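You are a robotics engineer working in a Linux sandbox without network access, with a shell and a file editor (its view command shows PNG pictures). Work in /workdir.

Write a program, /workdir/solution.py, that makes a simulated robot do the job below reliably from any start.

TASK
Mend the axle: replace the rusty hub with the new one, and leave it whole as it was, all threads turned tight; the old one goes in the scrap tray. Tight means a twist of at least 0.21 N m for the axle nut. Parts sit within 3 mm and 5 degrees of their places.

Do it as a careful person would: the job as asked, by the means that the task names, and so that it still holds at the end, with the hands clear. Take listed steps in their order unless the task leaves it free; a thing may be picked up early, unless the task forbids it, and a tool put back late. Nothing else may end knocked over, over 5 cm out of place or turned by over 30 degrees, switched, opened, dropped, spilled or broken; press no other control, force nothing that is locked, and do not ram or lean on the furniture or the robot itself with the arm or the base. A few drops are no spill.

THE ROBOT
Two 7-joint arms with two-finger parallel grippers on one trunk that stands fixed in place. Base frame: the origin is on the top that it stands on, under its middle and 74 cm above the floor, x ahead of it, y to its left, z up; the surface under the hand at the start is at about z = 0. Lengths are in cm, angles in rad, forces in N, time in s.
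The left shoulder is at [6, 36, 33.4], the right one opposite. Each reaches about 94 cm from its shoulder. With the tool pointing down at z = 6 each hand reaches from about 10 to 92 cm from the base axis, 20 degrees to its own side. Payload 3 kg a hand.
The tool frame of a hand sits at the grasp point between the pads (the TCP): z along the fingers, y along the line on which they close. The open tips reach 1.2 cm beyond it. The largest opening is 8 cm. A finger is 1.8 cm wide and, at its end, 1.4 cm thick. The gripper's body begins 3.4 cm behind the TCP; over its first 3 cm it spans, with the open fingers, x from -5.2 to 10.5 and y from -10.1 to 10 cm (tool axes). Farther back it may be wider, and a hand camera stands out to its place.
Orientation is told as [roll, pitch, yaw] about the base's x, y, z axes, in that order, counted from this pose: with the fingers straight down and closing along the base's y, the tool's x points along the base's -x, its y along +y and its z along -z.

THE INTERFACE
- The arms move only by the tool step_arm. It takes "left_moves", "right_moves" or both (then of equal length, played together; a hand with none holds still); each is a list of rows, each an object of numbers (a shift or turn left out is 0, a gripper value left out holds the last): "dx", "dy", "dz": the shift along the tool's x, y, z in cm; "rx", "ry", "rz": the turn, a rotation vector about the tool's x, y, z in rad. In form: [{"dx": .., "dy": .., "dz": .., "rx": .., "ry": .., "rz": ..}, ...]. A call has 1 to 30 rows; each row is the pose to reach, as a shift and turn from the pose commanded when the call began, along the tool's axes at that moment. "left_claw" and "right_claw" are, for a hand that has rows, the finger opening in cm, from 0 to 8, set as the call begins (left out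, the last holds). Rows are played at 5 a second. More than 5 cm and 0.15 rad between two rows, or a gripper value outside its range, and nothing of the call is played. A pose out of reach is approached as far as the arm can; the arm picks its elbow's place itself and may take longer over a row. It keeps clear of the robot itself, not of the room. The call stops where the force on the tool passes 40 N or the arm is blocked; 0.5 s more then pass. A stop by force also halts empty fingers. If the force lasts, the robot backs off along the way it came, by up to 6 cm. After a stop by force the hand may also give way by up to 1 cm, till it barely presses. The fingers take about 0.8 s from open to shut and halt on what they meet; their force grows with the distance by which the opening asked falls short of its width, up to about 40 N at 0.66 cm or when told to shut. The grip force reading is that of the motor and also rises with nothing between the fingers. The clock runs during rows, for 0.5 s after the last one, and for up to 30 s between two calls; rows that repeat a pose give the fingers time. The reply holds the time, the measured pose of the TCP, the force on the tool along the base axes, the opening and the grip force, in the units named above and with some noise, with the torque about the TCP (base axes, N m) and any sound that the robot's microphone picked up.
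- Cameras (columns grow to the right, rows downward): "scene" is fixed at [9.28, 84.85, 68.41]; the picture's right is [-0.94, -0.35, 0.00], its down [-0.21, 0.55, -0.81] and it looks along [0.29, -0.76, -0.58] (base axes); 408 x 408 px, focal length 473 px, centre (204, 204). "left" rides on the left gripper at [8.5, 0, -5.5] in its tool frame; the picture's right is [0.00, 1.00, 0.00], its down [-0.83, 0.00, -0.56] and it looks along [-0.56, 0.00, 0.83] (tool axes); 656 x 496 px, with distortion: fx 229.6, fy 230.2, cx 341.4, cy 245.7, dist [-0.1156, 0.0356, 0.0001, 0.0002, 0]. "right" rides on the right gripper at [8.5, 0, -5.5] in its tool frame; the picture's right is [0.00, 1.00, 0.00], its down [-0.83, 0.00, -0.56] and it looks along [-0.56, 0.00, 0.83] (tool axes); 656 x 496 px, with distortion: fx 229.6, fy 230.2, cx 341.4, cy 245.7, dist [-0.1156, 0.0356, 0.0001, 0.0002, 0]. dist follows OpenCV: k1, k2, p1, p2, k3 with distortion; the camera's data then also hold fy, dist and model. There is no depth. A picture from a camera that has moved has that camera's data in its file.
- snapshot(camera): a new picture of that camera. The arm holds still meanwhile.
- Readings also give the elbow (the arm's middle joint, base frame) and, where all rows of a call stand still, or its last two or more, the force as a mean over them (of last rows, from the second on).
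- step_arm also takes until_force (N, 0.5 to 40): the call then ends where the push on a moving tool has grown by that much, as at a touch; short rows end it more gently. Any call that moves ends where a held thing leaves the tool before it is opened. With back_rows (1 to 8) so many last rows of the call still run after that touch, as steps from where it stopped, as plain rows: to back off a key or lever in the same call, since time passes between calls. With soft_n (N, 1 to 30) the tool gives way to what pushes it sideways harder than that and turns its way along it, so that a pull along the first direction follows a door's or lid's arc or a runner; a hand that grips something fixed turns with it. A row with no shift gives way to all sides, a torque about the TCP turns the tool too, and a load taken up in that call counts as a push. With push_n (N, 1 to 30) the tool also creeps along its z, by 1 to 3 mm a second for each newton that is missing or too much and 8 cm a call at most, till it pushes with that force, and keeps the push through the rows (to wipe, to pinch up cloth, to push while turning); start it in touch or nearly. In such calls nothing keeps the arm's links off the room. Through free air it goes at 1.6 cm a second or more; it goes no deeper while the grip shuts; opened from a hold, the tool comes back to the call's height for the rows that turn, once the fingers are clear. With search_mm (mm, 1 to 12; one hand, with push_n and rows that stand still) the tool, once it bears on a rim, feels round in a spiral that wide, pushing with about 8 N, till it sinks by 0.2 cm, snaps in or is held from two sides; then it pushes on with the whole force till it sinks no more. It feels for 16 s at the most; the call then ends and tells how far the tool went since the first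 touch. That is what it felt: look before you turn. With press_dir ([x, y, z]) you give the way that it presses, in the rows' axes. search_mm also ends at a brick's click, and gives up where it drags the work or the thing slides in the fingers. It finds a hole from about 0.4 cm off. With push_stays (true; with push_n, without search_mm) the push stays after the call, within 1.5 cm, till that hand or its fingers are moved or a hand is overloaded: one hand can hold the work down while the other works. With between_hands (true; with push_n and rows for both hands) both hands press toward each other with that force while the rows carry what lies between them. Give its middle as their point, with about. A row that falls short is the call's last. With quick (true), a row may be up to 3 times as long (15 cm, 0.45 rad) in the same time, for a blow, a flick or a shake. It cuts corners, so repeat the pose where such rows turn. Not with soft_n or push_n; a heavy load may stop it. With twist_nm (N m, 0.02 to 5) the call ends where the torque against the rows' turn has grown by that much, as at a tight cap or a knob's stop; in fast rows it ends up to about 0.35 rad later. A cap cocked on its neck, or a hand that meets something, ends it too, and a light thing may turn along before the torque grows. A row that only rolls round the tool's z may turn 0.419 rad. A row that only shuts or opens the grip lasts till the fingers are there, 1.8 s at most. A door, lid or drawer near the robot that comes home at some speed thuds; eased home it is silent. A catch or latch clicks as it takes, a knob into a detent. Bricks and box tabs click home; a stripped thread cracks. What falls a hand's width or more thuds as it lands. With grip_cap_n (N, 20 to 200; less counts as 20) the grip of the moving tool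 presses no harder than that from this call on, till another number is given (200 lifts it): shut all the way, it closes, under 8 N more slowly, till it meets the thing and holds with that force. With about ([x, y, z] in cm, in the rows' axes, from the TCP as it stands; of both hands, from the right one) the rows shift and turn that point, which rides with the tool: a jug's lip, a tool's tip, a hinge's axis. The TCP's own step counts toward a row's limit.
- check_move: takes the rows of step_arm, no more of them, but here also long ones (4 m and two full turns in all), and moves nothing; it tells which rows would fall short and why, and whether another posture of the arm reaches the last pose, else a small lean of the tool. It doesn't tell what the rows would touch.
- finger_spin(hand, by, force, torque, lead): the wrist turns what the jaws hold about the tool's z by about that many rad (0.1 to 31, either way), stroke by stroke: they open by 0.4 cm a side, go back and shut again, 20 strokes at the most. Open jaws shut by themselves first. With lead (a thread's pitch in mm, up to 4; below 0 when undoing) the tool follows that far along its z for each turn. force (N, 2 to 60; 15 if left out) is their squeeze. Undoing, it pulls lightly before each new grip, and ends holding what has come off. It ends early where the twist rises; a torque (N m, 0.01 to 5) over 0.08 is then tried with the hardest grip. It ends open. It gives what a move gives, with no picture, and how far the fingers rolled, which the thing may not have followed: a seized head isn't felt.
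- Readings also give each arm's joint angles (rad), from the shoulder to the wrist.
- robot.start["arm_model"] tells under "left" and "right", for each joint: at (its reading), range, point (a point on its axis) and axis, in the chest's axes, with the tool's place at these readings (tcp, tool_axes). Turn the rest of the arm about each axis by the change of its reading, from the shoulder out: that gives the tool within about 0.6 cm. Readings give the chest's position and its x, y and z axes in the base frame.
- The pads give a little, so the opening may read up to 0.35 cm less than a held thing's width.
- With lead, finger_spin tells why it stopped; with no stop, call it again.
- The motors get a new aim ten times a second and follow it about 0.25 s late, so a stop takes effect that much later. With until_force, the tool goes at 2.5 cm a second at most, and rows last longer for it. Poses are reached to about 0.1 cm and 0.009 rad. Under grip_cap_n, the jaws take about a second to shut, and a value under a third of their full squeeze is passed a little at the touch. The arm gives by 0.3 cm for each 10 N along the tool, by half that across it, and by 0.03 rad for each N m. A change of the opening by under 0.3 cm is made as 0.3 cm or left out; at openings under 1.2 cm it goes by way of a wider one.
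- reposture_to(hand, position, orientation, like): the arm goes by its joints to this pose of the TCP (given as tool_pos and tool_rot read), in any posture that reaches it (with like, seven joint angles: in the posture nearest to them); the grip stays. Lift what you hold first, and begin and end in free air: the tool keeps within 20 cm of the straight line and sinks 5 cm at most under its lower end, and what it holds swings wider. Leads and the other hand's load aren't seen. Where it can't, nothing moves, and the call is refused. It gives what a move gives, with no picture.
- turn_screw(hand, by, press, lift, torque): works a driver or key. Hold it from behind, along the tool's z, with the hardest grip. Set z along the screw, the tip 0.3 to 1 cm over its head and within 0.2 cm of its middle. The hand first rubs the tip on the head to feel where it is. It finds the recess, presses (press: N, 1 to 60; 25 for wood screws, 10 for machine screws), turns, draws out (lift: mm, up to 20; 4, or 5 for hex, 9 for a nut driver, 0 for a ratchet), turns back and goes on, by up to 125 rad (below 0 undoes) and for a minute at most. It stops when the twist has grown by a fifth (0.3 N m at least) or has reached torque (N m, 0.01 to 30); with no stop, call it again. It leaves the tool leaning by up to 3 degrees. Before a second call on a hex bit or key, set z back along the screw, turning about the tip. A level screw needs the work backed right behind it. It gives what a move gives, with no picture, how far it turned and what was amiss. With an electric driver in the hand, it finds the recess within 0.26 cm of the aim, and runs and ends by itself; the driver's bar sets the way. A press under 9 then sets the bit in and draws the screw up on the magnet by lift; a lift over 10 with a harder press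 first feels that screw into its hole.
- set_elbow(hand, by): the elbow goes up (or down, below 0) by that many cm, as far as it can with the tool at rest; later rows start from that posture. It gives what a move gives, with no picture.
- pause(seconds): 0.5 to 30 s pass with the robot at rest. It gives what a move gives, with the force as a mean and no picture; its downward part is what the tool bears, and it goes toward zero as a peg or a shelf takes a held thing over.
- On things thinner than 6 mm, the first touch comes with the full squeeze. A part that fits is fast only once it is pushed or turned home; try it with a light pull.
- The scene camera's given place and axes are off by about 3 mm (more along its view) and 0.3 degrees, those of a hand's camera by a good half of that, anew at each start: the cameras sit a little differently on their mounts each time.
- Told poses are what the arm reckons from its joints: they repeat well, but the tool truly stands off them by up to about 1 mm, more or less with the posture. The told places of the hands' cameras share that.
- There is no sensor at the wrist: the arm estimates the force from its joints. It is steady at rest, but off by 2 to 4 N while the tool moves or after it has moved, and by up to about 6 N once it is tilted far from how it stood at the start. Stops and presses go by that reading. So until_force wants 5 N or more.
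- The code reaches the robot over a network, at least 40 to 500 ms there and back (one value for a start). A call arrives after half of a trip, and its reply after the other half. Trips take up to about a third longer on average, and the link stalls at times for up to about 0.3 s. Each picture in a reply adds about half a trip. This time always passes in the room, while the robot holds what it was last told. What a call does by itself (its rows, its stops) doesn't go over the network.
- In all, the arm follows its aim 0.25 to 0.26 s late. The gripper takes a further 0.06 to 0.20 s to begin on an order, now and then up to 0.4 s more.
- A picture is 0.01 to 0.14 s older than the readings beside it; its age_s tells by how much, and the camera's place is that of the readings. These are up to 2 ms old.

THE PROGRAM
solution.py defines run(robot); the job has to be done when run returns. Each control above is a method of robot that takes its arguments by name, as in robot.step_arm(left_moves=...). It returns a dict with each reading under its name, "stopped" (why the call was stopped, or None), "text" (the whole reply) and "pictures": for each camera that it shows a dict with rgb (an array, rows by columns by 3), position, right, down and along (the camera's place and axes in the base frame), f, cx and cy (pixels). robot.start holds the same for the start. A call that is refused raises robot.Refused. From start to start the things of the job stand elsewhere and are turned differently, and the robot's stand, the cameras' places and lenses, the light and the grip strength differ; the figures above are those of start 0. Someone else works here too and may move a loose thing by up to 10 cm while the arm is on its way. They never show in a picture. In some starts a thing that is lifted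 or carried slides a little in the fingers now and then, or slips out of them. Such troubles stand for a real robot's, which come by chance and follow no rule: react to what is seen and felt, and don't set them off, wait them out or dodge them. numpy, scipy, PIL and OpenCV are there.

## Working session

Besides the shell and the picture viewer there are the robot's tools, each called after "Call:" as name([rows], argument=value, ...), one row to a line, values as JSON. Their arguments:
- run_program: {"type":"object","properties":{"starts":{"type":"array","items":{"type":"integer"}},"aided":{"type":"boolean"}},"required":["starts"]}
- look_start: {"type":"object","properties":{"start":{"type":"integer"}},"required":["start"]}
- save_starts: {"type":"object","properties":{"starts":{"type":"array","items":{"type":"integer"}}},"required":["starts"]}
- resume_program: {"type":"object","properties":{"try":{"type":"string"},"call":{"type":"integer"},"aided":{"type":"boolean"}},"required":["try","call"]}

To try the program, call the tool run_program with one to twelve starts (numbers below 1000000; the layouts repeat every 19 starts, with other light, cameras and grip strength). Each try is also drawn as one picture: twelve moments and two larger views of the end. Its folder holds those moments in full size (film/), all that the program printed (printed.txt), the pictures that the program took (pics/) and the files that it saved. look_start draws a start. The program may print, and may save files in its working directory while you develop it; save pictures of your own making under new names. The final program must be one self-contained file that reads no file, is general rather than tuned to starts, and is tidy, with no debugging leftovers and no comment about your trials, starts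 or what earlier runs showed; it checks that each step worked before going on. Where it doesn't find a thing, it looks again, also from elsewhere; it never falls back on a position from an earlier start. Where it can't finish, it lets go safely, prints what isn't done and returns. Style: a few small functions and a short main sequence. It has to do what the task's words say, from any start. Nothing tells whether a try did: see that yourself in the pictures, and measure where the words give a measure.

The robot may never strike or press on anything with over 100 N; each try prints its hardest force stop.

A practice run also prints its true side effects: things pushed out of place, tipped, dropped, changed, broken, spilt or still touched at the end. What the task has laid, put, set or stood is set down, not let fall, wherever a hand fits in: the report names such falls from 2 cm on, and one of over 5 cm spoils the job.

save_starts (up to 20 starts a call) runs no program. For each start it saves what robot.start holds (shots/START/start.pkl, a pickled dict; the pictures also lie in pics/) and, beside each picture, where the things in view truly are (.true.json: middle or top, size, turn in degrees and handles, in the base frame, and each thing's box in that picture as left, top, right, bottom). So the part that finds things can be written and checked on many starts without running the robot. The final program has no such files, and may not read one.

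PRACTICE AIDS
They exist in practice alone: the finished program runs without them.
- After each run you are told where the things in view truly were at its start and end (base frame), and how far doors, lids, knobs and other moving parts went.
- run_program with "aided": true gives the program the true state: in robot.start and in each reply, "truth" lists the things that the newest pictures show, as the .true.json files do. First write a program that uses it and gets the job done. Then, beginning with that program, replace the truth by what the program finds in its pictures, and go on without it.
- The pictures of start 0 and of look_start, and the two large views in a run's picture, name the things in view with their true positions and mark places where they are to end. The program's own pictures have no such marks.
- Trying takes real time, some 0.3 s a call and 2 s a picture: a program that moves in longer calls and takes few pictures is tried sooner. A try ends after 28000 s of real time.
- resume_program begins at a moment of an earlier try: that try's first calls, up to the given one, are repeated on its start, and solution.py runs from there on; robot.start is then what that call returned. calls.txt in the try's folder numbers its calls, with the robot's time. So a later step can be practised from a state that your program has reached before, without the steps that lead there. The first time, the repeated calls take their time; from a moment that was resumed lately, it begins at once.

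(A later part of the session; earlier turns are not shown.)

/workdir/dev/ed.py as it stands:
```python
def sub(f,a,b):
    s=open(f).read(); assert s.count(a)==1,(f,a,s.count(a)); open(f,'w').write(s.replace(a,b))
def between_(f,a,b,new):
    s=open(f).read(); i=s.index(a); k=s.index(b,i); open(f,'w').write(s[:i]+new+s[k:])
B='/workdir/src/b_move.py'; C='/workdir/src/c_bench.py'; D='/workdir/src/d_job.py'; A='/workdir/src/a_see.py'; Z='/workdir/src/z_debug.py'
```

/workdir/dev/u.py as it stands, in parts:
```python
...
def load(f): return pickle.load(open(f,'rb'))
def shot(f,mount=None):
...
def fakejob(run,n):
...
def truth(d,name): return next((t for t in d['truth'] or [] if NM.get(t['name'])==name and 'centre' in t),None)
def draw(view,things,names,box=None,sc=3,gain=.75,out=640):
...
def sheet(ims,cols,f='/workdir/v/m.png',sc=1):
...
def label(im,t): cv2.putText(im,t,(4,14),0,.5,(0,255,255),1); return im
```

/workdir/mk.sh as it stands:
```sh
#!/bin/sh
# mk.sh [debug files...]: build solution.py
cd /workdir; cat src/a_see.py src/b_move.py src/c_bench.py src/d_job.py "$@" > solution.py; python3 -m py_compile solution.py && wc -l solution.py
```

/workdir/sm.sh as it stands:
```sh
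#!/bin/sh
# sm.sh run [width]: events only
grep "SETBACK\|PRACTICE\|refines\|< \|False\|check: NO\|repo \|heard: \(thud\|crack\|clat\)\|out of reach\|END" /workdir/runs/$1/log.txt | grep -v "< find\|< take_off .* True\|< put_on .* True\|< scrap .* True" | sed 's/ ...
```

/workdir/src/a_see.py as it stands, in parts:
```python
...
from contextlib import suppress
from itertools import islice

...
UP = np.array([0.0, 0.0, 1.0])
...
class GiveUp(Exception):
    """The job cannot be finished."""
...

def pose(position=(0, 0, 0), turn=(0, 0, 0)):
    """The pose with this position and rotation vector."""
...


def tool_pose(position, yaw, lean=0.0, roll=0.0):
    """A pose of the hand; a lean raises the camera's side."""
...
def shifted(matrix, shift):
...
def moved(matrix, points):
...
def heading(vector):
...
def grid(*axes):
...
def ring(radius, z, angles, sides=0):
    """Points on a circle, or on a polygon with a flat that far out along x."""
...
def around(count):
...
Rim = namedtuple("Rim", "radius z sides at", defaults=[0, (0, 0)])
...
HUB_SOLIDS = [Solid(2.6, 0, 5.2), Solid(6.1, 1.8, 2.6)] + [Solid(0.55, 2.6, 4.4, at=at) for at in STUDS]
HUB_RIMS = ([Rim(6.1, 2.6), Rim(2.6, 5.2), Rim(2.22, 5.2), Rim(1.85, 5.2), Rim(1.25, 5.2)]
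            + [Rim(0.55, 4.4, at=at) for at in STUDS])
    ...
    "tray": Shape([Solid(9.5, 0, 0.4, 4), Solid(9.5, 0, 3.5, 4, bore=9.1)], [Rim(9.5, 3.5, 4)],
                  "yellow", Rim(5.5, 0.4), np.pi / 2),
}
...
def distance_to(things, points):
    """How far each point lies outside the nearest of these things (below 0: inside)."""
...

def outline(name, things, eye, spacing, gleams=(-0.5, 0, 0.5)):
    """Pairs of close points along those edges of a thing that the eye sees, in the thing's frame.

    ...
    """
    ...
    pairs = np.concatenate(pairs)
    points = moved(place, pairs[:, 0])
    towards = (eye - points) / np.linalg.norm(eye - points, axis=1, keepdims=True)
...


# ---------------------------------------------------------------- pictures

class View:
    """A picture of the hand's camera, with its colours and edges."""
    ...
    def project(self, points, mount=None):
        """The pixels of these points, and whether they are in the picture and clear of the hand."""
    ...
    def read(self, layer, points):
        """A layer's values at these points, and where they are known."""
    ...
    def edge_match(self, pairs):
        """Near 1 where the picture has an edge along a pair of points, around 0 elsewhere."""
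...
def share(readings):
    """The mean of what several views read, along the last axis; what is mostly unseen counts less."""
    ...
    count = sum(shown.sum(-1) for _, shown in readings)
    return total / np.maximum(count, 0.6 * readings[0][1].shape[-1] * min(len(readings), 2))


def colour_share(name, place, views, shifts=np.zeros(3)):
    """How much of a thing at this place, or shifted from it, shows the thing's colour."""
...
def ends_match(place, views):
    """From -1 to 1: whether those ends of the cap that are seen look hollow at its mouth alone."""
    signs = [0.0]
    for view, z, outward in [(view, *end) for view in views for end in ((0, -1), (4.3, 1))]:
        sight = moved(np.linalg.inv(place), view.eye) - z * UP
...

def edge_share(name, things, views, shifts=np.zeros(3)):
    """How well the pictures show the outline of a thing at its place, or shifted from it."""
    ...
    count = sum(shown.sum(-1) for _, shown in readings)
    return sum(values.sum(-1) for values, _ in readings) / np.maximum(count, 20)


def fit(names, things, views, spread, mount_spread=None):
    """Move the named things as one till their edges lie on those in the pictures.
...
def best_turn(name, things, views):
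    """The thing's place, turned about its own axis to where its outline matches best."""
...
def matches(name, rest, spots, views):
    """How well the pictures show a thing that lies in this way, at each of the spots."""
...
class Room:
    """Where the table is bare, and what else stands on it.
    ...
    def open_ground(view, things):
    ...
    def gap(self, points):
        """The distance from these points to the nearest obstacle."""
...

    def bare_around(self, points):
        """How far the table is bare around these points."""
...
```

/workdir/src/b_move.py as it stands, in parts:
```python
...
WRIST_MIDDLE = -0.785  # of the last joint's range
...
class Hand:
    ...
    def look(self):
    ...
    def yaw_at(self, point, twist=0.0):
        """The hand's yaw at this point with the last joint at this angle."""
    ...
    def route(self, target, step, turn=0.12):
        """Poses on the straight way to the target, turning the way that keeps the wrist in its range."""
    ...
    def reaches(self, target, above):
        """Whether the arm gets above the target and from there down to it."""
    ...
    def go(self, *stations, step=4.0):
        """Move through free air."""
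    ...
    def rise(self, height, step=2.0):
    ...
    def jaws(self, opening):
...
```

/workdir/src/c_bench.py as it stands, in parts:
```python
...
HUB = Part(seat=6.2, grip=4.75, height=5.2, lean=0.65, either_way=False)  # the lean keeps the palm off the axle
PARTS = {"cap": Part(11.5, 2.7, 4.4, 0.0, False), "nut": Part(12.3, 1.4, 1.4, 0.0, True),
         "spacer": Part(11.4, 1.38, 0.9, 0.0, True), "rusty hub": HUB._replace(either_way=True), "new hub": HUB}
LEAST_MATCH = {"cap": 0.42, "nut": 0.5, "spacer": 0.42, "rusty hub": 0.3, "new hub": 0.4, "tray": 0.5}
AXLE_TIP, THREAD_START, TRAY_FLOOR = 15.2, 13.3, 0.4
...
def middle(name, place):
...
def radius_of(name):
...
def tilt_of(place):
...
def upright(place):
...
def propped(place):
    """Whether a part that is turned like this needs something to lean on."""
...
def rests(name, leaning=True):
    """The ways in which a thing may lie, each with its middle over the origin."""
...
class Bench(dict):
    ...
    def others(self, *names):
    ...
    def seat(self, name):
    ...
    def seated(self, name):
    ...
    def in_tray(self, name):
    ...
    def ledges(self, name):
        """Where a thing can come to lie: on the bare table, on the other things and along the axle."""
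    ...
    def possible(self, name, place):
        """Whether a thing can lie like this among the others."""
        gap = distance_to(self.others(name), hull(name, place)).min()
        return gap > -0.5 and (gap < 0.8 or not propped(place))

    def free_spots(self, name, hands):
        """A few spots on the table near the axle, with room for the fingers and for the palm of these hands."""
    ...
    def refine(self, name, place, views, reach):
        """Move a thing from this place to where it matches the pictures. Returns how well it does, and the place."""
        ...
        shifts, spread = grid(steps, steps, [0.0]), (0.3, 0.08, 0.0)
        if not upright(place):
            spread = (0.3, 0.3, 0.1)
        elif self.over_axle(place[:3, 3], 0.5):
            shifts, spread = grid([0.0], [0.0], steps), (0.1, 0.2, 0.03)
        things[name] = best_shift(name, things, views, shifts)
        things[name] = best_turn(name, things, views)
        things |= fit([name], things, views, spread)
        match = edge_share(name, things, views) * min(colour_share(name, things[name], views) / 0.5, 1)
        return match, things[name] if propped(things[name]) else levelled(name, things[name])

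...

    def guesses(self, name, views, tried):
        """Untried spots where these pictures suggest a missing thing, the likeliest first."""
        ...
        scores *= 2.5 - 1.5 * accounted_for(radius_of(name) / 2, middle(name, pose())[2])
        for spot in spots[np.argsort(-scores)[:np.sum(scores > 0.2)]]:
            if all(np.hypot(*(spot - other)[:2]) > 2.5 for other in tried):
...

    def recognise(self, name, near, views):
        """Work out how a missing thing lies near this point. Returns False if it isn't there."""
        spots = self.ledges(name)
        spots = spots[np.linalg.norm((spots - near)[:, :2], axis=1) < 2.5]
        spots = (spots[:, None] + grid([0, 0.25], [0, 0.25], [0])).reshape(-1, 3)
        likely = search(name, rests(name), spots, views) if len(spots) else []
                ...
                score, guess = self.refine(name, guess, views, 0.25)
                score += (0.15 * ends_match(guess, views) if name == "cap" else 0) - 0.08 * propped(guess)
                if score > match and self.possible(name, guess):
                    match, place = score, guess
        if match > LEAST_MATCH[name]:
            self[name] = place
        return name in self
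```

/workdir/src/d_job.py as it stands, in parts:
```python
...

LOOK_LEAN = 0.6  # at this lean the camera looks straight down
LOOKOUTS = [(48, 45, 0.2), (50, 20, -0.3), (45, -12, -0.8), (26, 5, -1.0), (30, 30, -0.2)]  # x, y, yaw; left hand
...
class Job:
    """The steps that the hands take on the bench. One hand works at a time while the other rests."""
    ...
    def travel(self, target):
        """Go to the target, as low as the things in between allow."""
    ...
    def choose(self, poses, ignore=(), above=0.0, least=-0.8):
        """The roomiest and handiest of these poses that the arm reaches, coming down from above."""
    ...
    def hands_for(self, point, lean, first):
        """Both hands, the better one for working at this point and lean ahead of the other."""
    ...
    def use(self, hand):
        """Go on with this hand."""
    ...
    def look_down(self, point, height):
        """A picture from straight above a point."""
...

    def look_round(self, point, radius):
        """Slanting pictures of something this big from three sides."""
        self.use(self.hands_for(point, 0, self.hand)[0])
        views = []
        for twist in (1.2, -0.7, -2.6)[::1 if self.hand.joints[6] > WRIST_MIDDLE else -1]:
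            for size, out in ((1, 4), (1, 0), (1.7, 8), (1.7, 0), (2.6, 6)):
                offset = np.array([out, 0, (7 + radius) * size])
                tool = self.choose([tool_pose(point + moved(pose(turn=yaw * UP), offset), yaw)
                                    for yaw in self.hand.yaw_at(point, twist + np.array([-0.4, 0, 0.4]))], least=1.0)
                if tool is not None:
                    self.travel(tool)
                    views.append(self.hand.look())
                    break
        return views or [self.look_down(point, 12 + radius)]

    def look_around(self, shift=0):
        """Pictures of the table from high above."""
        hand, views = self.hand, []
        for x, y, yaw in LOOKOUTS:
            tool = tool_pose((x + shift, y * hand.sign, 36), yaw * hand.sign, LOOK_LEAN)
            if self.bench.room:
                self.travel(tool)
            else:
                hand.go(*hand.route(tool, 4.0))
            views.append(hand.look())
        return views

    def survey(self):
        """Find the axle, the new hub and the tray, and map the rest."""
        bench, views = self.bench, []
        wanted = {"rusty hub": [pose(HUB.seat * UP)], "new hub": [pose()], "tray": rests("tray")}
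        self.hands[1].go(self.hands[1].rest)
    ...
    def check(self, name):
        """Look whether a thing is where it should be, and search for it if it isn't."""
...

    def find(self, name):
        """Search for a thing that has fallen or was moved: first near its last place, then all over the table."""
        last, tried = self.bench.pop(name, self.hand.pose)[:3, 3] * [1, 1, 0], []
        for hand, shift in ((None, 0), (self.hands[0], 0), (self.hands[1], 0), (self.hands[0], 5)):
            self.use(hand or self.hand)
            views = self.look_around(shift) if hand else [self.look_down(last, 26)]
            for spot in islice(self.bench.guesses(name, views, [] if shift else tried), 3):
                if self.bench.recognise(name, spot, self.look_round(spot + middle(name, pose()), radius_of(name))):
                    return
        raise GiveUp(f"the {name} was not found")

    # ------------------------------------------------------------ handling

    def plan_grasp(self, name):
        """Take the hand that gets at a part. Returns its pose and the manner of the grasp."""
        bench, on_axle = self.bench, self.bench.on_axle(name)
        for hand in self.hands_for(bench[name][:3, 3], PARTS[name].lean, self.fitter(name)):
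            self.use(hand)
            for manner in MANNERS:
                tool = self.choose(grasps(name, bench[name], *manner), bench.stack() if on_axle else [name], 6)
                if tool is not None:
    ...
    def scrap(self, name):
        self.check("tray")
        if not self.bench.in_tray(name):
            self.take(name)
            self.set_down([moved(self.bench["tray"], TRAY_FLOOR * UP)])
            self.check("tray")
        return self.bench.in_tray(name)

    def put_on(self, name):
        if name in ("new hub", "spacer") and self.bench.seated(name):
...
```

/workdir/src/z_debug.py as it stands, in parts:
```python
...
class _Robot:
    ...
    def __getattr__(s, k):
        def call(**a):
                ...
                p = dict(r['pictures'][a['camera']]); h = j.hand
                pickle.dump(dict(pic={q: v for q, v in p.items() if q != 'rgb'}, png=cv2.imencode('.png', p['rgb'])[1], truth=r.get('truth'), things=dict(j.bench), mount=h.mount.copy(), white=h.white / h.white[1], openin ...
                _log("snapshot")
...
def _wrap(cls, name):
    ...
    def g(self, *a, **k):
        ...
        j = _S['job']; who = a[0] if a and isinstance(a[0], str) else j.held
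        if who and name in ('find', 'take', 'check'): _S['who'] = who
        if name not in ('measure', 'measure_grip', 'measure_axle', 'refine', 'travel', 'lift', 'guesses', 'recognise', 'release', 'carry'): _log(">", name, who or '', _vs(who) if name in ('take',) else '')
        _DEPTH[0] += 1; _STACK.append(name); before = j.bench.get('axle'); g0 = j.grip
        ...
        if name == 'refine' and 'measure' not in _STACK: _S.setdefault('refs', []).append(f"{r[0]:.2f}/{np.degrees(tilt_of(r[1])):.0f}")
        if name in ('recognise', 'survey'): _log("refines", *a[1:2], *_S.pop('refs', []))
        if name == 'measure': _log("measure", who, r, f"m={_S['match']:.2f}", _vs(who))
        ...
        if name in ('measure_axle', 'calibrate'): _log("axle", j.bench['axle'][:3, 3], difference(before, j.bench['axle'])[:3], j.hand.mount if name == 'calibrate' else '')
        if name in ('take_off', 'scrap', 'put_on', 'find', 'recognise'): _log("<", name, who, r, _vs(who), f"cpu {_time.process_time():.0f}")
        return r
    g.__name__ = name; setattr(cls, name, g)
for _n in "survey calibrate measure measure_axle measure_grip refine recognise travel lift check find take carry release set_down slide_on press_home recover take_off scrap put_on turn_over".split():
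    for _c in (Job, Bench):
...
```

View /workdir/v/m.png

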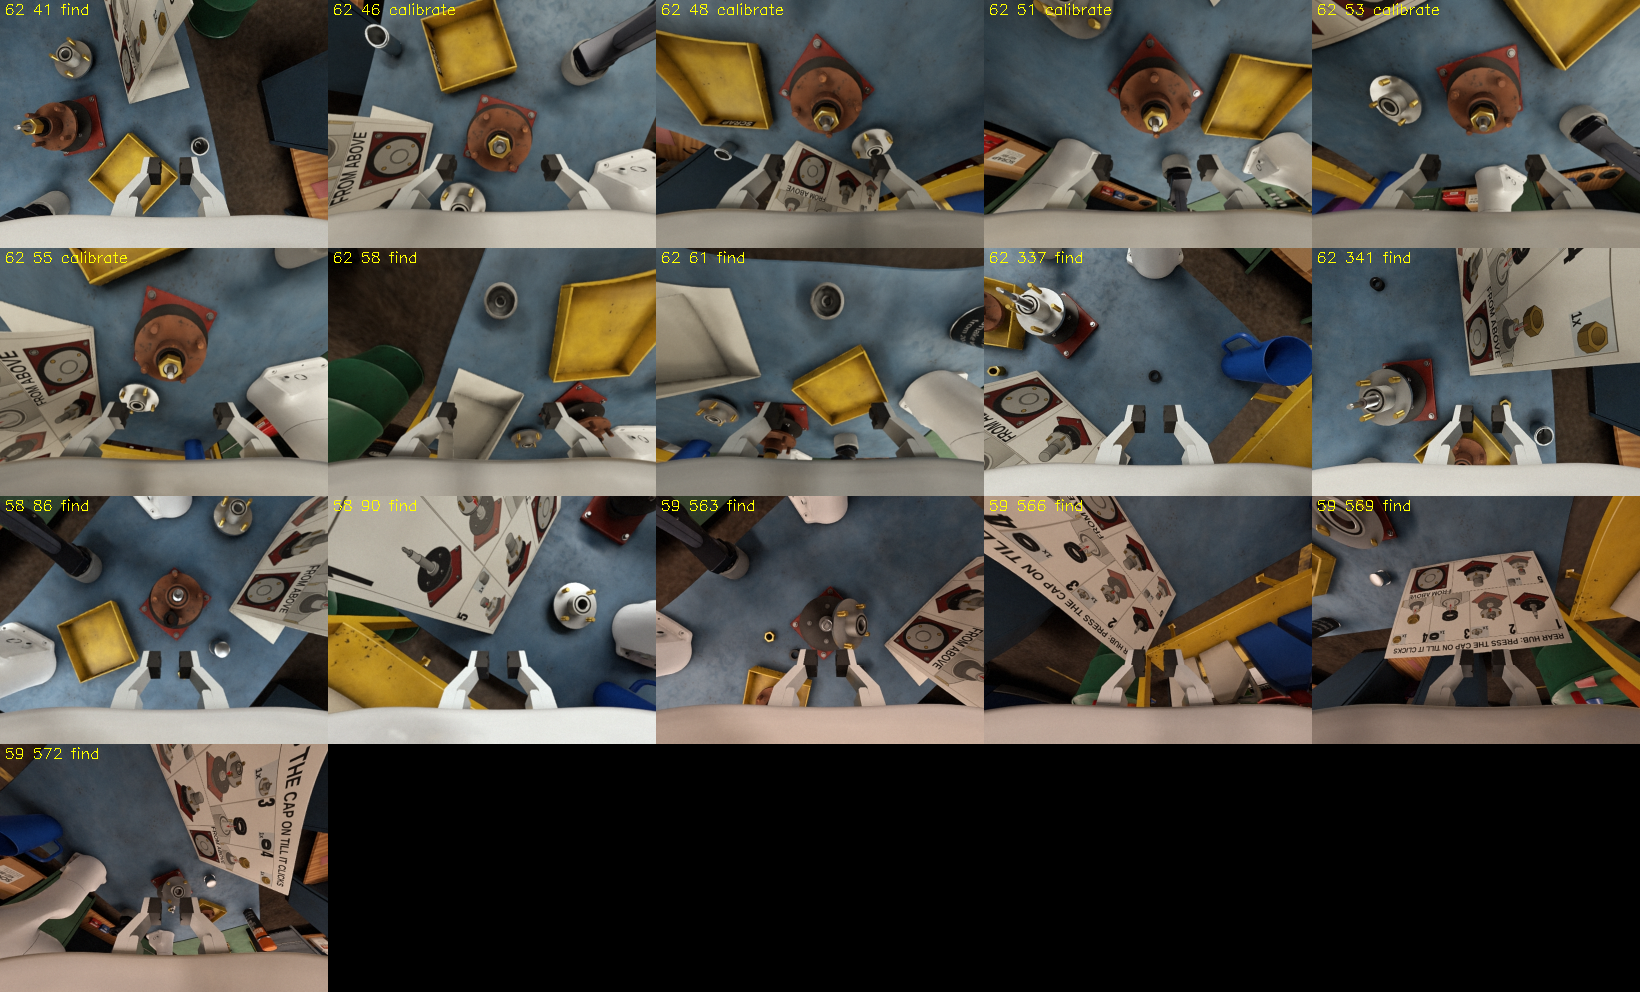

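```bash
cd /workdir; python3 - <<'E'
exec(open('/workdir/dev/ed.py').read())
sub(A,'''    def bare_around(''','''    def in_sight(self, points, eye):
        """Whether the eye sees these points well clear of all obstacles."""
        rays = points[..., None, :] + np.linspace(0, 0.8, 16)[:, None] * (eye - points)[..., None, :]
        return self.gap(rays).min(-1) > 2

    def bare_around(''')
sub(A,"HUB_RIMS = ([Rim(6.1, 2.6), Rim(2.6, 5.2), Rim(2.22, 5.2), Rim(1.85, 5.2), Rim(1.25, 5.2)]","HUB_RIMS = ([Rim(6.1, 2.6), Rim(6.1, 1.8), Rim(2.6, 0), Rim(1.25, 0)] + [Rim(r, 5.2) for r in (2.6, 2.22, 1.85, 1.25)]")
sub(A,"HUB_RIMS = ([Rim(6.1, 2.6), Rim(6.1, 1.8), Rim(2.6, 0), Rim(1.25, 0)]","HUB_RIMS = ([Rim(6.1, 2.6), Rim(2.6, 0), Rim(1.25, 0)]")
sub(A,'"yellow", Rim(5.5, 0.4), np.pi / 2)','"yellow", Rim(8.5, 2.0, 4), np.pi / 2)')
sub(A,"np.maximum(count, 0.6 * readings[0][1].shape[-1] * min(len(readings), 2))","np.maximum(count, 0.6 * readings[0][1].shape[-1] * min(len(readings), 2) + 1e-9)")
sub(A,"/ np.maximum(count, 20)","/ np.maximum(count, 20 * len(views))")
sub(C,'''        if not upright(place):
            spread = (0.3, 0.3, 0.1)
''','''        if not upright(place):
            spread = (0.3, 0.3, 0.1 if propped(place) else 0.01)
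''')
between_(C,'    def guesses(','        for spot in spots[np.argsort','''    def guesses(self, name, views, last, tried):
        """Untried spots where these pictures suggest a missing thing, the likeliest first."""
        spots, ways = self.ledges(name), rests(name)
        around_it, within = ring(radius_of(name) + 2, 0, around(8)), ring(radius_of(name) / 2, 0.5, around(8))
        scores, counts = np.zeros((2, len(spots)))
        for view in views:
            ground = Room.open_ground(view, self)
            seen = self.room.in_sight(spots, view.eye) & (share([view.read(ground, spots[:, None] + around_it)]) > 0.4)
            likely = seen & (colour_share(name, ways[0], [view], spots) > 0.1)
            if likely.any():
                strange = 1 - share([view.read(ground, spots[likely, None] + within)])
                scores[likely] += np.max([matches(name, way, spots[likely], [view]) for way in ways], 0) * (1 + strange)
            counts += seen
        scores *= (1 + np.exp(-np.linalg.norm((spots - last)[:, :2], axis=1) / 12)) / (counts + 0.5)
''')
between_(C,'    def recognise(','        spots = (spots[:, None] + grid','''    def recognise(self, name, near, views):
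        """Work out how a missing thing would lie near this point. Returns how well that matches, and the place."""
        spots = self.ledges(name)
        spots = spots[np.linalg.norm((spots - near)[:, :2], axis=1) < 3]
''')
sub(C,'''        if match > LEAST_MATCH[name]:
            self[name] = place
        return name in self''','''        return match, place''')
between_(D,'    def look_round(','    def survey(','''    def look_round(self, point, radius):
        """Slanting pictures of something this big from three sides."""
        self.use(self.hands_for(point, 0.2, self.hand)[0])
        views = []
        for twist in (1.2, -0.7, -2.6)[::1 if self.hand.joints[6] > WRIST_MIDDLE else -1]:
            for back, size in ((4, 1), (0, 1), (8, 1.7), (0, 1.7), (-4, 1.7), (2, 2.6)):
                tools = [tool_pose(point + moved(pose(turn=yaw * UP), (-back, 0, (7 + radius) * size)), yaw)
                         for yaw in self.hand.yaw_at(point, twist + np.array([-0.5, 0, 0.5]))]
                tool = self.choose([tool for tool in tools if self.bench.room.in_sight(point, moved(tool, CAMERA))],
                                   least=1.0)
                if tool is not None:
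                    self.travel(tool)
                    views.append(self.hand.look())
                    break
        return views

    def look_around(self, shift=0):
        """Pictures of the table from high above."""
        hand, views = self.hand, []
        for x, y, yaw in LOOKOUTS:
            tool = tool_pose((x + shift, y * hand.sign, 36), yaw * hand.sign, LOOK_LEAN)
            if not hand.reaches(tool, 0):
                continue
            if self.bench.room:
                self.travel(tool)
            else:
                hand.go(*hand.route(tool, 4.0))
            views.append(hand.look())
        return views

''')
sub(D,"LOOK_LEAN = 0.6","CAMERA = (8.5, 0, -5.5)  # in the hand's frame\nLOOK_LEAN = 0.6")
between_(D,'    def find(','    # ------------------------------------------------------------ handling','''    def find(self, name):
        """Search for a thing that has fallen or was moved: first near its last place, then all over the table."""
        bench, tried, best = self.bench, [], (LEAST_MATCH[name], None)
        last = bench.pop(name, self.hand.pose)[:3, 3] * [1, 1, 0]
        for hand, shift in ((None, 0), (self.hands[0], 0), (self.hands[1], 0), (self.hands[0], 5)):
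            self.use(hand or self.hand)
            self.hand.jaws(8)
            views = self.look_around(shift) if hand else [self.look_down(last, 26)]
            for spot in islice(bench.guesses(name, views, last, [] if shift else tried), 3):
                close = self.look_round(spot + middle(name, pose()), radius_of(name))
                found = bench.recognise(name, spot, close if len(close) > 1 else close + views)
                best = max(best, found, key=lambda item: item[0])
                if best[0] > 1.3 * LEAST_MATCH[name]:
                    break
            if best[0] > (1 if hand else 1.3) * LEAST_MATCH[name]:
                bench[name] = best[1]
                return
        raise GiveUp(f"the {name} was not found")

''')
sub(D,'''        self.check("tray")
        if not self.bench.in_tray(name):
            self.take(name)
            self.set_down([moved(self.bench["tray"], TRAY_FLOOR * UP)])
            self.check("tray")
        return self.bench.in_tray(name)
''','''        if not self.bench.in_tray(name):
            self.take(name)
            self.set_down([moved(self.bench["tray"], TRAY_FLOOR * UP)])
        self.look_down(self.bench["tray"][:3, 3], 22)
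        self.check("tray")
        return self.bench.in_tray(name)
''')
sub(Z,"""_log("refines", *a[1:2], *_S.pop('refs', []))""","""_log("refines", *a[1:2], *_S.pop('refs', []), *([f"=> {r[0]:.2f}", middle(who, r[1]) if r[0] else '', len(a[2])] if name == 'recognise' else []))""")
sub(Z,"'find', 'recognise')","'find')")
sub(Z,"refine recognise travel","refine recognise look_round travel")
sub(Z,"'measure_axle', 'refine', 'travel'","'measure_axle', 'look_round', 'refine', 'travel'")
sub(Z,"studs=j.studs)","studs=j.studs, group=_S.get('group'))")
sub(Z,"        if who and name in ('find'","        if name == 'look_round': _S['group'] = (_S['n'], a[0])\n        if who and name in ('find'")
sub('/workdir/sm.sh','grep -v "< find\\|','grep -v "')
E
cat > src/x_data.py <<'E'


# ======== practice: extra pictures after a loss
_find = Job.find
def _find2(self, name):
    keep = self.bench.pop(name, self.hand.pose); self.hand.jaws(8); _S['truth'].pop(name, None); _S['who'] = name; _STACK.append('data')
    try:
        self.look_down(keep[:3, 3] * [1, 1, 0], 26); t = _S['truth'].get(name)
        if t and 'centre' in t: self.look_round(np.array(t['centre']), radius_of(name))
        if name in ('spacer', 'cap') and _S['rng'].random() < 0.5: self.look_round(self.bench['axle'][:3, 3] + 11 * UP, radius_of(name))
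    finally: _STACK.pop()
    self.bench[name] = keep
    return _find(self, name)
Job.find = _find2
E
./mk.sh src/z_debug.py src/y_drops.py src/x_data.py; python3 - <<'E'
exec(open('/workdir/dev/u.py').read())
for run,n,name in (('026_start43',108,'nut'),('025_start40',155,'nut'),('021_start3',39,'cap'),('021_start15',39,'cap'),('027_start62',337,'spacer'),('027_start58',86,'spacer'),('027_start59',563,'new hub'),('027_start60',198,'rusty hub'),('027_start60',199,'rusty hub'),('027_start60',200,'rusty hub')):
    try: j,d=fakejob(run,n)
    except FileNotFoundError: continue
    b=j.bench; b.pop(name,0); t0=time.time()
    print(run,truth(d,name)['centre'],*islice(b.guesses(name,[d['view']],d['tool'][:3,3],[]),3),round(time.time()-t0,1))
j,d=fakejob('027_start58',86); b=j.bench; b.pop('spacer',0)
fs=[f for f in sorted(glob.glob('runs/027_start58/v*.pkl'))[-4:]]; vs=[shot(f)['view'] for f in fs]; print(fs)
for near in ([32,4.3,10.3],[30,10,11]):
    m,p=b.recognise('spacer',np.array(near),vs); print(m,middle('spacer',p),np.degrees(tilt_of(p)))
E
```

```text
1251 solution.py
026_start43 [45.8, 35.3, 1.5] [46.  35.5  0. ] [ 33.11 -16.13   0.24] [49.5 20.5  0. ] 0.9
025_start40 [31.0, -2.6, 1.5] [31.  -2.5  0. ] [ 39.37 -11.75   0.33] [ 37.58 -13.57   0.33] 0.2
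021_start3 [17.1, -19.2, 2.4] [ 17. -19.   0.] [ 18. -16.   0.] [35.    1.6   0.75] 0.7
021_start15 [25.1, 6.6, 2.4] [25.  7.  0.] [33.79  2.77 12.64] [25.5  4.5  0. ] 0.9
027_start62 [44.8, 34.9, 0.5] [44.5 35.   0. ] [29.02 10.93  4.96] [30.  -3.5  0. ] 1.7
027_start58 [32.0, 4.3, 10.3] [34.07  3.54  0.8 ] [30.57  2.02  0.8 ] [27.57  2.51  0.8 ] 1.0
027_start59 [39.1, 13.1, 8.8] [34.51  8.95  8.91] [39.01 12.55  4.91] [40.52  5.05  4.91] 8.4
027_start60 [40.7, -8.2, 3.4] [40.5 -8.5  0. ] [36.04 -9.28  0.43] [43. -9.  0.] 1.6
['runs/027_start58/v096.pkl', 'runs/027_start58/v099.pkl', 'runs/027_start58/v101.pkl', 'runs/027_start58/v103.pkl']
0.6469169854840191 [32.1   4.28 10.32] 36.96765424454359
0.6068688918315472 [29.99  8.51 11.89] 0.0
```

```bash
cd /workdir; python3 - <<'E'
exec(open('/workdir/dev/ed.py').read())
between_(A,'    points = moved(place, pairs[:, 0])','# ---------------------------------------------------------------- pictures','''    return pairs[unhidden(moved(place, pairs[:, 0]), eye, things)]


''')
sub(A,'def outline(','''def unhidden(points, eye, things):
    """Which of the points the eye sees past these things."""
    towards = (eye - points) / np.linalg.norm(eye - points, axis=1, keepdims=True)
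    return (distance_to(things, points[:, None] + towards[:, None] * np.geomspace(0.2, 12, 20)[:, None]) > -0.04).all(1)


def outline(''')
sub(A,'def fit(','''def shows_through(name, place, others, views):
    """How well the pictures show those edges of the other things that a thing at this place would hide."""
    values = [np.zeros(5 * len(views))]
    for view in views:
        pairs = np.concatenate([moved(others[other], outline(other, others, view.eye, 0.2, ())) for other in others])
        match, shown = view.edge_match(pairs[~unhidden(pairs[:, 0], view.eye, {name: place})])
        values.append(match[shown])
    return np.concatenate(values).mean()


def fit(''')
E
cat > dev/t16.py <<'E'
exec(open('/workdir/dev/u.py').read())
for run,ns in (('027_start58',(96,99,101,103)),('025_start40',(163,165,168,170,172))):
    j,d=fakejob(run,ns[-1]); b=j.bench; b.pop('spacer',0); vs=[shot(f'runs/{run}/v{n:03d}.pkl')['view'] for n in ns]
    for p in (b.seat('spacer'),b.recognise('spacer',b['axle'][:3,3]+[0,1,0],vs)[1],b.recognise('spacer',b['axle'][:3,3]+[2,-4.5,0],vs)[1]):
        m,p=b.refine('spacer',p,vs,.25); print(run,round(m,2),middle('spacer',p),round(shows_through('spacer',p,b,vs),2))
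for run in ('025_start47','027_start59','027_start60','027_start62','020_start0'):
    for f in sorted(glob.glob(f'runs/{run}/v*.pkl')):
        d=load(f)
        if d['stack'][-1:] in(['take'],['check']) and not d['held'] and 'axle' in d['things'] and np.hypot(*(d['tool']-d['things']['axle'])[:2,3])<1 and d.get('who') in('spacer','rusty hub','new hub'):
            j,d=fakejob(run,int(f[-7:-4])); b=j.bench; there=b.seated('spacer'); b.pop('spacer'); vs=[d['view']]
            m,p=b.refine('spacer',b.seat('spacer'),vs,.25); print(run,f[-7:-4],there,round(m,2),round(shows_through('spacer',p,b,vs),2),end=' | ')
    print()
E
python3 dev/t16.py
```

```text
027_start58 0.48 [30.06  8.96 11.16] 0.23
027_start58 0.62 [30.03  8.51 11.91] 0.68
027_start58 0.73 [32.1   4.28 10.32] 0.05
025_start40 0.75 [35.15  8.91 11.69] 0.47
025_start40 0.73 [35.1   8.86 11.64] 0.46
025_start40 0.47 [35.79  2.39  7.08] 0.24
025_start47 072 True 0.77 0.23 | 025_start47 075 True 0.68 -0.04 | 025_start47 111 False 0.42 0.65 | 025_start47 113 False 0.32 0.61 | 025_start47 146 False 0.89 0.82 | 025_start47 164 True 0.72 0.25 | 
027_start59 065 True 0.75 0.27 | 027_start59 068 True 0.7 -0.1 | 027_start59 098 False 0.43 0.65 | 027_start59 100 False 0.35 0.56 | 
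027_start60 078 True 0.75 0.25 | 027_start60 081 True 0.66 -0.16 | 027_start60 112 False 0.43 0.63 | 027_start60 115 False 0.31 0.63 | 
027_start62 090 True 0.62 0.27 | 027_start62 093 True 0.73 -0.05 | 027_start62 124 False 0.43 0.68 | 027_start62 127 False 0.36 0.59 | 027_start62 321 False 0.89 0.8 | Traceback (most recent call last):
  File "/workdir/dev/t16.py", line 9, in <module>
    if d['stack'][-1:] in(['take'],['check']) and not d['held'] and 'axle' in d['things'] and np.hypot(*(d['tool']-d['things']['axle'])[:2,3])<1 and d.get('who') in('spacer','rusty hub','new hub'):
       ~^^^^^^^^^
KeyError: 'stack'
```

```bash
cd /workdir; python3 - <<'E'
exec(open('/workdir/dev/ed.py').read())
between_(A,'    for view in views:\n        pairs = np.concatenate([moved(others','    return np.concatenate(values).mean()','''    for view, other in product(views, others):
        pairs = moved(others[other], outline(other, others, view.eye, 0.2, ()))
        match, shown = view.edge_match(pairs[~unhidden(pairs[:, 0], view.eye, {name: place})])
        values.append(match[shown])
''')
sub(A,"from itertools import islice","from itertools import islice, product")
sub(A,"for view, z, outward in [(view, *end) for view in views for end in ((0, -1), (4.3, 1))]:","for view, (z, outward) in product(views, ((0, -1), (4.3, 1))):")
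sub(C,'''        return match, things[name] if propped''','''        match -= max(0, shows_through(name, things[name], self.others(name), views) - 0.3)
        return match, things[name] if propped''')
sub(C,"return gap > -0.5 and","return gap > -0.35 and")
E
./mk.sh src/z_debug.py src/y_drops.py src/x_data.py; sed -i "s/d\['stack'\]\[-1:\] in/d.get('stack',[])[-1:] in/" dev/t16.py; python3 dev/t16.py | cut -c1-250
```

```text
1265 solution.py
027_start58 0.44 [30.06  8.96 11.16] 0.23
027_start58 0.24 [30.03  8.51 11.91] 0.68
027_start58 0.73 [32.1   4.28 10.32] 0.05
025_start40 0.59 [35.15  8.91 11.69] 0.47
025_start40 0.58 [35.1   8.86 11.64] 0.46
025_start40 0.47 [35.79  2.39  7.08] 0.24
025_start47 072 True 0.77 0.23 | 025_start47 075 True 0.68 -0.04 | 025_start47 111 False 0.08 0.65 | 025_start47 113 False 0.01 0.61 | 025_start47 146 False 0.37 0.82 | 025_start47 164 True 0.72 0.25 | 
027_start59 065 True 0.75 0.27 | 027_start59 068 True 0.7 -0.1 | 027_start59 098 False 0.08 0.65 | 027_start59 100 False 0.14 0.56 | 
027_start60 078 True 0.75 0.25 | 027_start60 081 True 0.66 -0.16 | 027_start60 112 False 0.09 0.63 | 027_start60 115 False -0.02 0.63 | 
027_start62 090 True 0.62 0.27 | 027_start62 093 True 0.73 -0.05 | 027_start62 124 False 0.05 0.68 | 027_start62 127 False 0.06 0.59 | 027_start62 321 False 0.39 0.8 | 
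```

Call:
run_program(starts=[58,59,60,62], aided=true)

```text
start 58: the program ran to its end; ended at 601 s after 247 calls; force stops 0; side effects: wh spacer on the floor; picture: runs/028_start58/film.png
truly, at the start (base frame, cm): new hub middle [26.6, 41.8, 2.6], turned -60.0 degrees; dust cap middle [30.0, 9.0, 13.7], turned -90.0 degrees; rusty hub middle [30.0, 9.0, 8.8], turned -90.0 degrees; scrap tray top [19.1, -15.2, 0.4], turned -118.0 degrees; wheel hub leaflet middle [52.1, 39.7, 13.3], turned -86.0 degrees; rust loosener can middle [63.0, -34.0, 11.0], turned -110.0 degrees
truly, at the end (base frame, cm): new hub middle [26.6, 41.8, 2.6], turned -60.0 degrees; axle nut middle [40.5, -5.6, 0.7], turned -101.0 degrees; dust cap middle [48.4, 7.0, 2.2], turned -79.0 degrees; rusty hub middle [30.0, 9.0, 8.8], turned -90.0 degrees; scrap tray top [19.1, -15.2, 0.4], turned -118.0 degrees
spacer: it slipped out of the fingers
Stopped: no hand can get at the spacer. Not done: take_off spacer, scrap rusty hub, put_on new hub, put_on spacer, put_on nut, put_on cap

start 59: the program ran to its end; ended at 1063 s after 377 calls; force stops 0; side effects: none; picture: runs/028_start59/film.png
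truly, at the start (base frame, cm): new hub middle [39.6, 33.0, 2.6], turned -24.0 degrees; dust cap middle [35.0, 9.0, 13.7], turned -90.0 degrees; rusty hub middle [35.0, 9.0, 8.8], turned -90.0 degrees; scrap tray top [42.3, -19.9, 0.4], turned -56.0 degrees; wheel hub leaflet middle [62.2, 38.3, 13.3], turned -91.0 degrees; scrap tray middle [42.3, -19.9, 1.8], turned -56.0 degrees
truly, at the end (base frame, cm): new hub middle [51.0, 9.5, 3.4], turned -106.0 degrees; thrust spacer middle [35.4, -5.0, 0.5], turned -79.0 degrees; axle nut middle [27.5, -3.6, 0.7], turned -127.0 degrees; dust cap middle [54.3, 3.8, 2.2], turned -105.0 degrees; rusty hub middle [42.6, -19.5, 3.0], turned -98.0 degrees; scrap tray top [42.3, -19.9, 0.4], turned -56.0 degrees; wheel hub leaflet middle [62.2, 38.3, 13.3], turned -91.0 degrees; scrap tray middle [42.3, -19.9, 1.8], turned -56.0 degrees
nut: it slipped out of the fingers
new hub: it slipped out of the fingers
new hub: it slipped out of the fingers
Stopped: the new hub was not found. Not done: put_on new hub, put_on spacer, put_on nut, put_on cap

start 60: the program ran to its end; ended at 800 s after 260 calls; force stops 0; side effects: none; picture: runs/028_start60/film.png
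truly, at the start (base frame, cm): new hub middle [24.3, 32.6, 2.6], turned -122.0 degrees; dust cap middle [30.0, 9.0, 13.7], turned -90.0 degrees; rusty hub middle [30.0, 9.0, 8.8], turned -90.0 degrees; scrap tray top [41.4, -12.4, 0.4], turned -96.0 degrees; wheel hub leaflet middle [52.3, 32.9, 13.3], turned -85.0 degrees; scrap tray middle [41.4, -12.4, 1.8], turned -96.0 degrees; rust loosener can middle [63.0, -34.0, 11.0], turned -110.0 degrees
truly, at the end (base frame, cm): new hub middle [30.0, 9.0, 8.8], turned -179.0 degrees; dust cap middle [30.0, 9.0, 13.7], turned -81.0 degrees; rusty hub middle [41.4, -12.4, 3.0], turned -78.0 degrees; scrap tray top [41.4, -12.4, 0.4], turned -96.0 degrees; scrap tray middle [41.4, -12.4, 1.8], turned -96.0 degrees; wheel hub leaflet middle [52.4, 33.0, 13.3], turned -84.0 degrees
nut: it slipped out of the fingers
spacer: it slipped out of the fingers
The axle is mended.

start 62: the program ran to its end; ended at 1680 s after 342 calls; force stops 0; side effects: none; picture: runs/028_start62/film.png
truly, at the start (base frame, cm): new hub middle [44.6, 18.3, 2.6], turned -105.0 degrees; dust cap middle [27.6, 6.4, 13.7], turned -135.0 degrees; rusty hub middle [27.6, 6.4, 8.8], turned -135.0 degrees; scrap tray top [24.2, -17.2, 0.4], turned -100.0 degrees; wheel hub leaflet middle [63.6, 4.7, 13.3], turned -133.0 degrees; washer fluid pitcher middle [40.4, 58.7, 7.5], turned -130.0 degrees
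truly, at the end (base frame, cm): new hub middle [27.5, 6.4, 8.8], turned -45.0 degrees; dust cap middle [27.6, 6.4, 13.7], turned -157.0 degrees; rusty hub middle [24.6, -17.4, 3.0], turned -169.0 degrees; scrap tray top [24.2, -17.2, 0.4], turned -100.0 degrees; scrap tray middle [24.2, -17.2, 1.8], turned -100.0 degrees; wheel hub leaflet middle [63.6, 4.7, 13.3], turned -133.0 degrees; rust loosener can middle [20.5, -47.4, 11.0], turned -155.0 degrees; brake cleaner can middle [14.8, -54.4, 9.8], turned -123.0 degrees
cap: it slipped out of the fingers
nut: it slipped out of the fingers
spacer: it slipped out of the fingers
The axle is mended.
```

```bash
cd /workdir; cat > sm.sh <<'E'
#!/bin/sh
# sm.sh run [width]: events only
grep "SETBACK\|PRACTICE\|refines\|< \|False\|check: NO\|repo \|heard: \(thud\|crack\|clat\)\|out of reach\|END" /workdir/runs/$1/log.txt | grep -v "< take_off .* True\|< put_on .* True\|< scrap .* True\|slipped" | sed 's/  */ /g; s/\[ /[/g; s/ \]/]/g; s/ cpu [0-9]*$//; s/true tilt/T/; s/ yaw [-0-9.]*//g; s/^ *\([0-9]*\) [0-9.]* /\1 /; s/\(refines \[[^]]*\]\).* =>/\1 =>/; s/hand would fall short.*(row [0-9]*://; s/PRACTICE //' | awk '/check: NO/{n++; if(n>1) next} !/check: NO/{n=0} NR>1{print}' | cut -c1-${2:-120}
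E
for s in 58 59 60 62; do echo "== $s"; ./sm.sh 028_start$s; done
```

```text
== 58
71 repo [47.99 36.01 42.] [-0. 0. 0.] F [0. -0. -2.] op 6.35 q [-0. -0.4 0. 2.3 0. 1.3 -0.] 
83 DROP spacer at [35.33 5.4 14.17]
85 step moves=22 [37.42 3.92 13.66] [-0.01 0. -0.72] F [-1. -0. -1.] op 0.0 q [0.4 0.1 0.4 2.6 -0.1 0.5 0.1] heard: thud
86 step moves=1 _claw=1.6 [37.42 3.92 13.66] [-0.01 0. -0.72] F [-1. -0. -1.] op 1.59 heard: thud 
113 refines [33.33 3.37 8.86] => 0.23 [32.99 3.2 6.7] 3
122 refines [36.6 8.62 4.96] => 0.12 [36.94 9. 6.74] 3
131 refines [35.35 4.84 8.86] => 0.27 [33.57 3.09 6.16] 3
152 refines [71.5 41. 0.] => 0.22 [70.86 43.69 2.13] 6
155 refines [72.5 38.5 0.] => 0.20 [74.79 36. 0.45] 6
171 check: NO right  joint 2, 4 at its end (1 is at the shoulder); short by 10.5 cm and 0.524 rad; ano
221 refines [25.5 -51. 0.] => 0.00 5
238 check: NO right  joint 2, 4 at its end (1 is at the shoulder); short by 2.0 cm and 0.209 rad; a
240 refines [9. -52. 0.] => 0.33 [6.54 -52.21 1.84] 5
241 check: NO right  the arm would meet the robot's body; short by 6.1 cm and 0.611 rad; another po
241 refines [4. -52. 0.] => 0.35 [3.33 -51.86 1.76] 5
244 check: NO left  the arm would meet the other arm; short by 3.1 cm and 0.087 rad; no clear posture rea
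245 refines [5.5 -27. 0.] => 0.53 [3.18 -27.16 2.19] 5
245 < find spacer None at [3.18 -27.16 2.19] tilt 90
246 SETBACK no hand can get at the spacer
247 END cpu 49.893298459
== 59
91 refines [27.5 -3.5 0.] => 0.91 [27.5 -3.57 0.66] 3
91 < find nut None at [27.5 -3.57 0.66] tilt 0 ERR [-0. 0.03 -0.04] T 0
142 DROP new hub at [39.65 32.93 6.32]
173 refines [39.5 32.5 0.] => 0.84 [39.62 32.74 2.57] 3
173 < find new hub None at [39.62 32.74 2.57] tilt 180 ERR [0.02 -0.06 -0.03] T 0
185 DROP new hub at [49.4 9.2 10.95]
215 refines [50.5 10.5 0.] => 0.00 3
225 refines [53.5 10. 0.] => 0.00 3
234 refines [53. 13. 0.] => 0.00 3
236 check: NO left  joint 2, 7 at its end (1 is at the shoulder); short by 2.0 cm and 1.606 rad; another 
258 refines [49.5 13. 0.] => 0.00 3
265 refines [52.5 16.5 0.] => 0.23 [55.39 17.42 6.03] 2
274 refines [47. 12. 0.] => 0.00 3
313 refines [49. 8. 0.] => 0.00 3
322 refines [55. 15. 0.] => 0.26 [56.08 17.22 6.] 3
331 refines [48.5 5.5 0.] => 0.07 [47.59 7.29 3.6] 3
342 check: NO left  the arm is stretched; short by 3.1 cm and 0.052 rad; no clear posture reaches the las
358 refines [50.5 10. 0.] => 0.00 3
367 refines [50.5 13. 0.] => 0.00 3
376 refines [53. 16. 0.] => 0.25 [53.35 17.62 6.05] 3
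376 SETBACK the new hub was not found
377 END cpu 218.876571555
== 60
61 DROP nut at [44.97 3.49 5.38]
93 refines [44.5 4. 0.] => 0.90 [44.34 4.06 0.68] 3
93 < find nut None at [44.34 4.06 0.68] tilt 0 ERR [-0.06 -0.04 -0.02] T 0
162 DROP spacer at [53.48 3. 3.02]
202 refines [53.5 3. 0.] => 0.83 [53.48 3.02 0.46] 3
202 < find spacer None at [53.48 3.02 0.46] tilt 0 ERR [-0.02 0.02 -0.04] T 0
203 check: NO left  joint 7 at its end (1 is at the shoulder); short by 0.0 cm and 0.087 rad; another pos
260 END cpu 25.887558522
== 62
41 DROP cap at [44.34 33.99 4.92]
71 refines [45. 35. 0.] => 0.77 [44.92 35.21 2.14] 3
71 < find cap None at [44.92 35.21 2.14] tilt 0 ERR [0.02 0.01 -0.06] T 0
85 check: NO left  the arm would meet the robot's body; short by 1.0 cm and 2.286 rad; another 
88 DROP nut at [43.15 -17.92 2.86]
94 check: NO left  the arm would meet the robot's body; short by 1.4 cm and 1.955 rad; another posture o
99 repo [48.02 36.02 41.94] [0. 0. -0.] F [-1. 2. 2.] op 8.01 q [-0. -0.4 0. 2.3 0. 1.3 -0.] 
126 refines [43. -17.5 0.] => 0.92 [42.98 -17.37 0.67] 3
126 < find nut None at [42.98 -17.37 0.67] tilt 0 ERR [0.08 0.03 -0.03] T 0
137 check: NO left  the arm would meet the robot's body; short by 0.1 cm and 0.192 rad; another posture o
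195 DROP spacer at [43.42 7.52 2.97]
234 refines [43.5 7.5 0.] => 0.78 [43.23 7.4 0.45] 3
234 < find spacer None at [43.23 7.4 0.45] tilt 0 ERR [0.03 0. -0.05] T 0
271 < put_on nut False at [27.65 6.46 12.48] tilt 0 ERR [0.05 0.06 -0.52] T 0
297 < put_on nut False at [27.62 6.47 12.49] tilt 0 ERR [0.02 0.07 -0.51] T 0
342 END cpu 31.927943152
```

```bash
cd /workdir; cat > dev/t17.py <<'E'
exec(open('/workdir/dev/u.py').read())
ims=[]
j,d=fakejob('028_start62',271); b=j.bench; v=d['view']
for dz in np.arange(-.75,.4,.125):
    t=b|{'nut':shifted(b.seat('nut'),dz*UP)}; t['nut']=best_turn('nut',t,[v]); print(dz,round(edge_share('nut',t,[v]),2),end='; ')
print(np.degrees(heading(b['nut'][:3,0])),truth(d,'nut'))
ims.append(draw(v,b,['nut'],sc=5,out=330))
found={}
for f in sorted(glob.glob('runs/0*/v*.pkl')):
    try: d=load(f)
    except Exception: continue
    for n in ('new hub','rusty hub'):
        t=truth(d,n) if 'truth' in d else None
        if t and (t.get('tilt') or 0)>100 and np.linalg.norm(np.array(d['pic']['position'])-t['centre'])<32: found.setdefault((f.split('/')[1],n),[]).append(f)
print({k:len(v) for k,v in found.items()})
for (r,n),fs in found.items():
    for f in fs[:2]:
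        d=load(f); p=dict(d['pic'],rgb=cv2.imdecode(d['png'],1)); v=View(p,d['opening'],d['mount'],d.get('white',[1,1,1])); c=v.project(np.array(truth(d,n)['centre']))[0]
        ims.append(label(draw(v,{},[],box=(int(c.real)-90,int(c.imag)-90,180),out=330),f[5:]))
for n in (215,212,209):
  try:
    d=shot(f'runs/028_start59/v{n}.pkl'); c=d['view'].project(np.array([51,9.5,3.4]))[0]; ims.append(label(draw(d['view'],{},[],box=(int(c.real)-130,int(c.imag)-130,260),out=330),str(truth(d,'new hub')['tilt'])))
  except FileNotFoundError: pass
sheet(ims[:10],5)
E
python3 dev/t17.py
```

```text
-0.75 0.44; -0.625 0.44; -0.5 0.54; -0.375 0.63; -0.25 0.69; -0.125 0.72; 0.0 0.69; 0.125 0.69; 0.25 0.69; 0.375 0.6; -47.483933386041734 {'name': 'axle nut', 'centre': [27.6, 6.4, 13.0], 'size': [3.0, 3.5, 1.4], 'yaw': -138.0, 'tilt': 0, 'foot_top_z': [12.3, 13.7]}
{}
```

View /workdir/v/m.png

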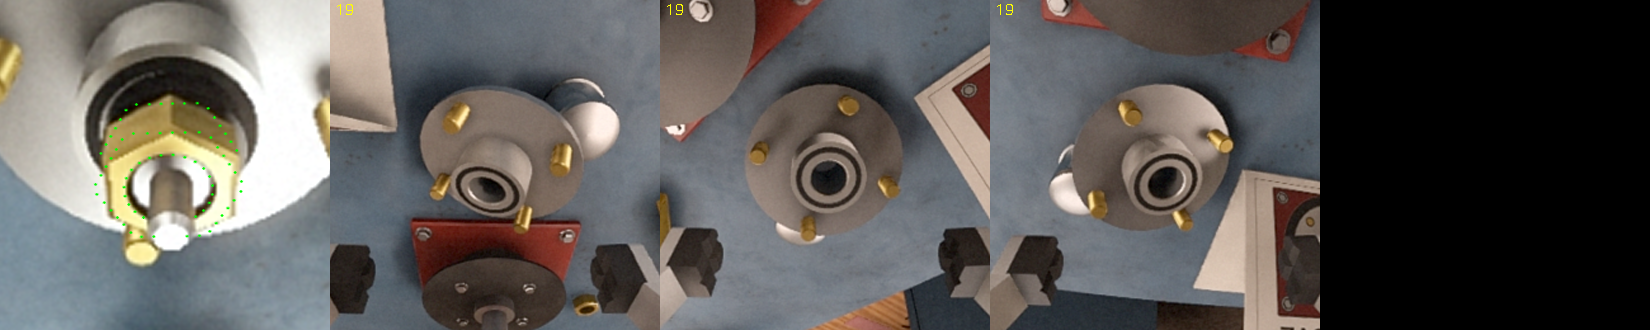

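```bash
cd /workdir; python3 - <<'E'
exec(open('/workdir/dev/ed.py').read())
sub(C,'''            shifts, spread = grid([0.0], [0.0], steps), (0.1, 0.2, 0.03)
''','''            shifts, spread = grid([0.0], [0.0], steps), (0.1, 0.2, 0.03)
            things[name] = best_turn(name, things, views)
''')
sub(C,'''                score += (0.15 * ends_match(guess, views) if name == "cap" else 0) - 0.08 * propped(guess)
                if score > match and self.possible(name, guess):
''','''                score -= 0.08 * propped(guess) + 0.15 * (not self.possible(name, guess))
                score += 0.15 * ends_match(guess, views) if name == "cap" else 0
                if score > match:
''')
sub(D,'''                found = bench.recognise(name, spot, close if len(close) > 1 else close + views)
                best = max(best, found, key=lambda item: item[0])
''','''                if len(close) > 1:
                    best = max(best, bench.recognise(name, spot, close), key=lambda item: item[0])
''')
E
cat > src/x_hub.py <<'E'


# ======== practice: drop the new hub upside down
def _run(robot):
    job = Job(robot); b = job.bench; job.survey(); name = 'new hub'; h = job.hand
    PARTS[name] = HUB._replace(lean=-0.35)
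    job.keep_at(lambda n: job.take(n) or True, name); PARTS[name] = HUB
    spot = next(b.free_spots(name, [h]))
    job.travel(tool_pose(spot + 16 * UP, h.yaw_at(spot), 0)); h.go(tool_pose(spot + 11 * UP, h.yaw_at(spot), 1.0)); h.go(tool_pose(spot + 11 * UP, h.yaw_at(spot), 1.7))
    h.jaws(8); job.held = None; b.pop(name); robot.pause(seconds=3); h.rise(12); h.go(tool_pose(spot + 26 * UP, h.yaw_at(spot), 0.6))
    _S['who'] = name; h.look(); t = _S['truth'][name]; _log('TRUE', t)
    job.look_round(np.array(t['centre']), 6.1); job.look_down(np.array(t['centre']), 10)
E
./mk.sh src/z_debug.py src/x_hub.py
```

```text
1246 solution.py
```

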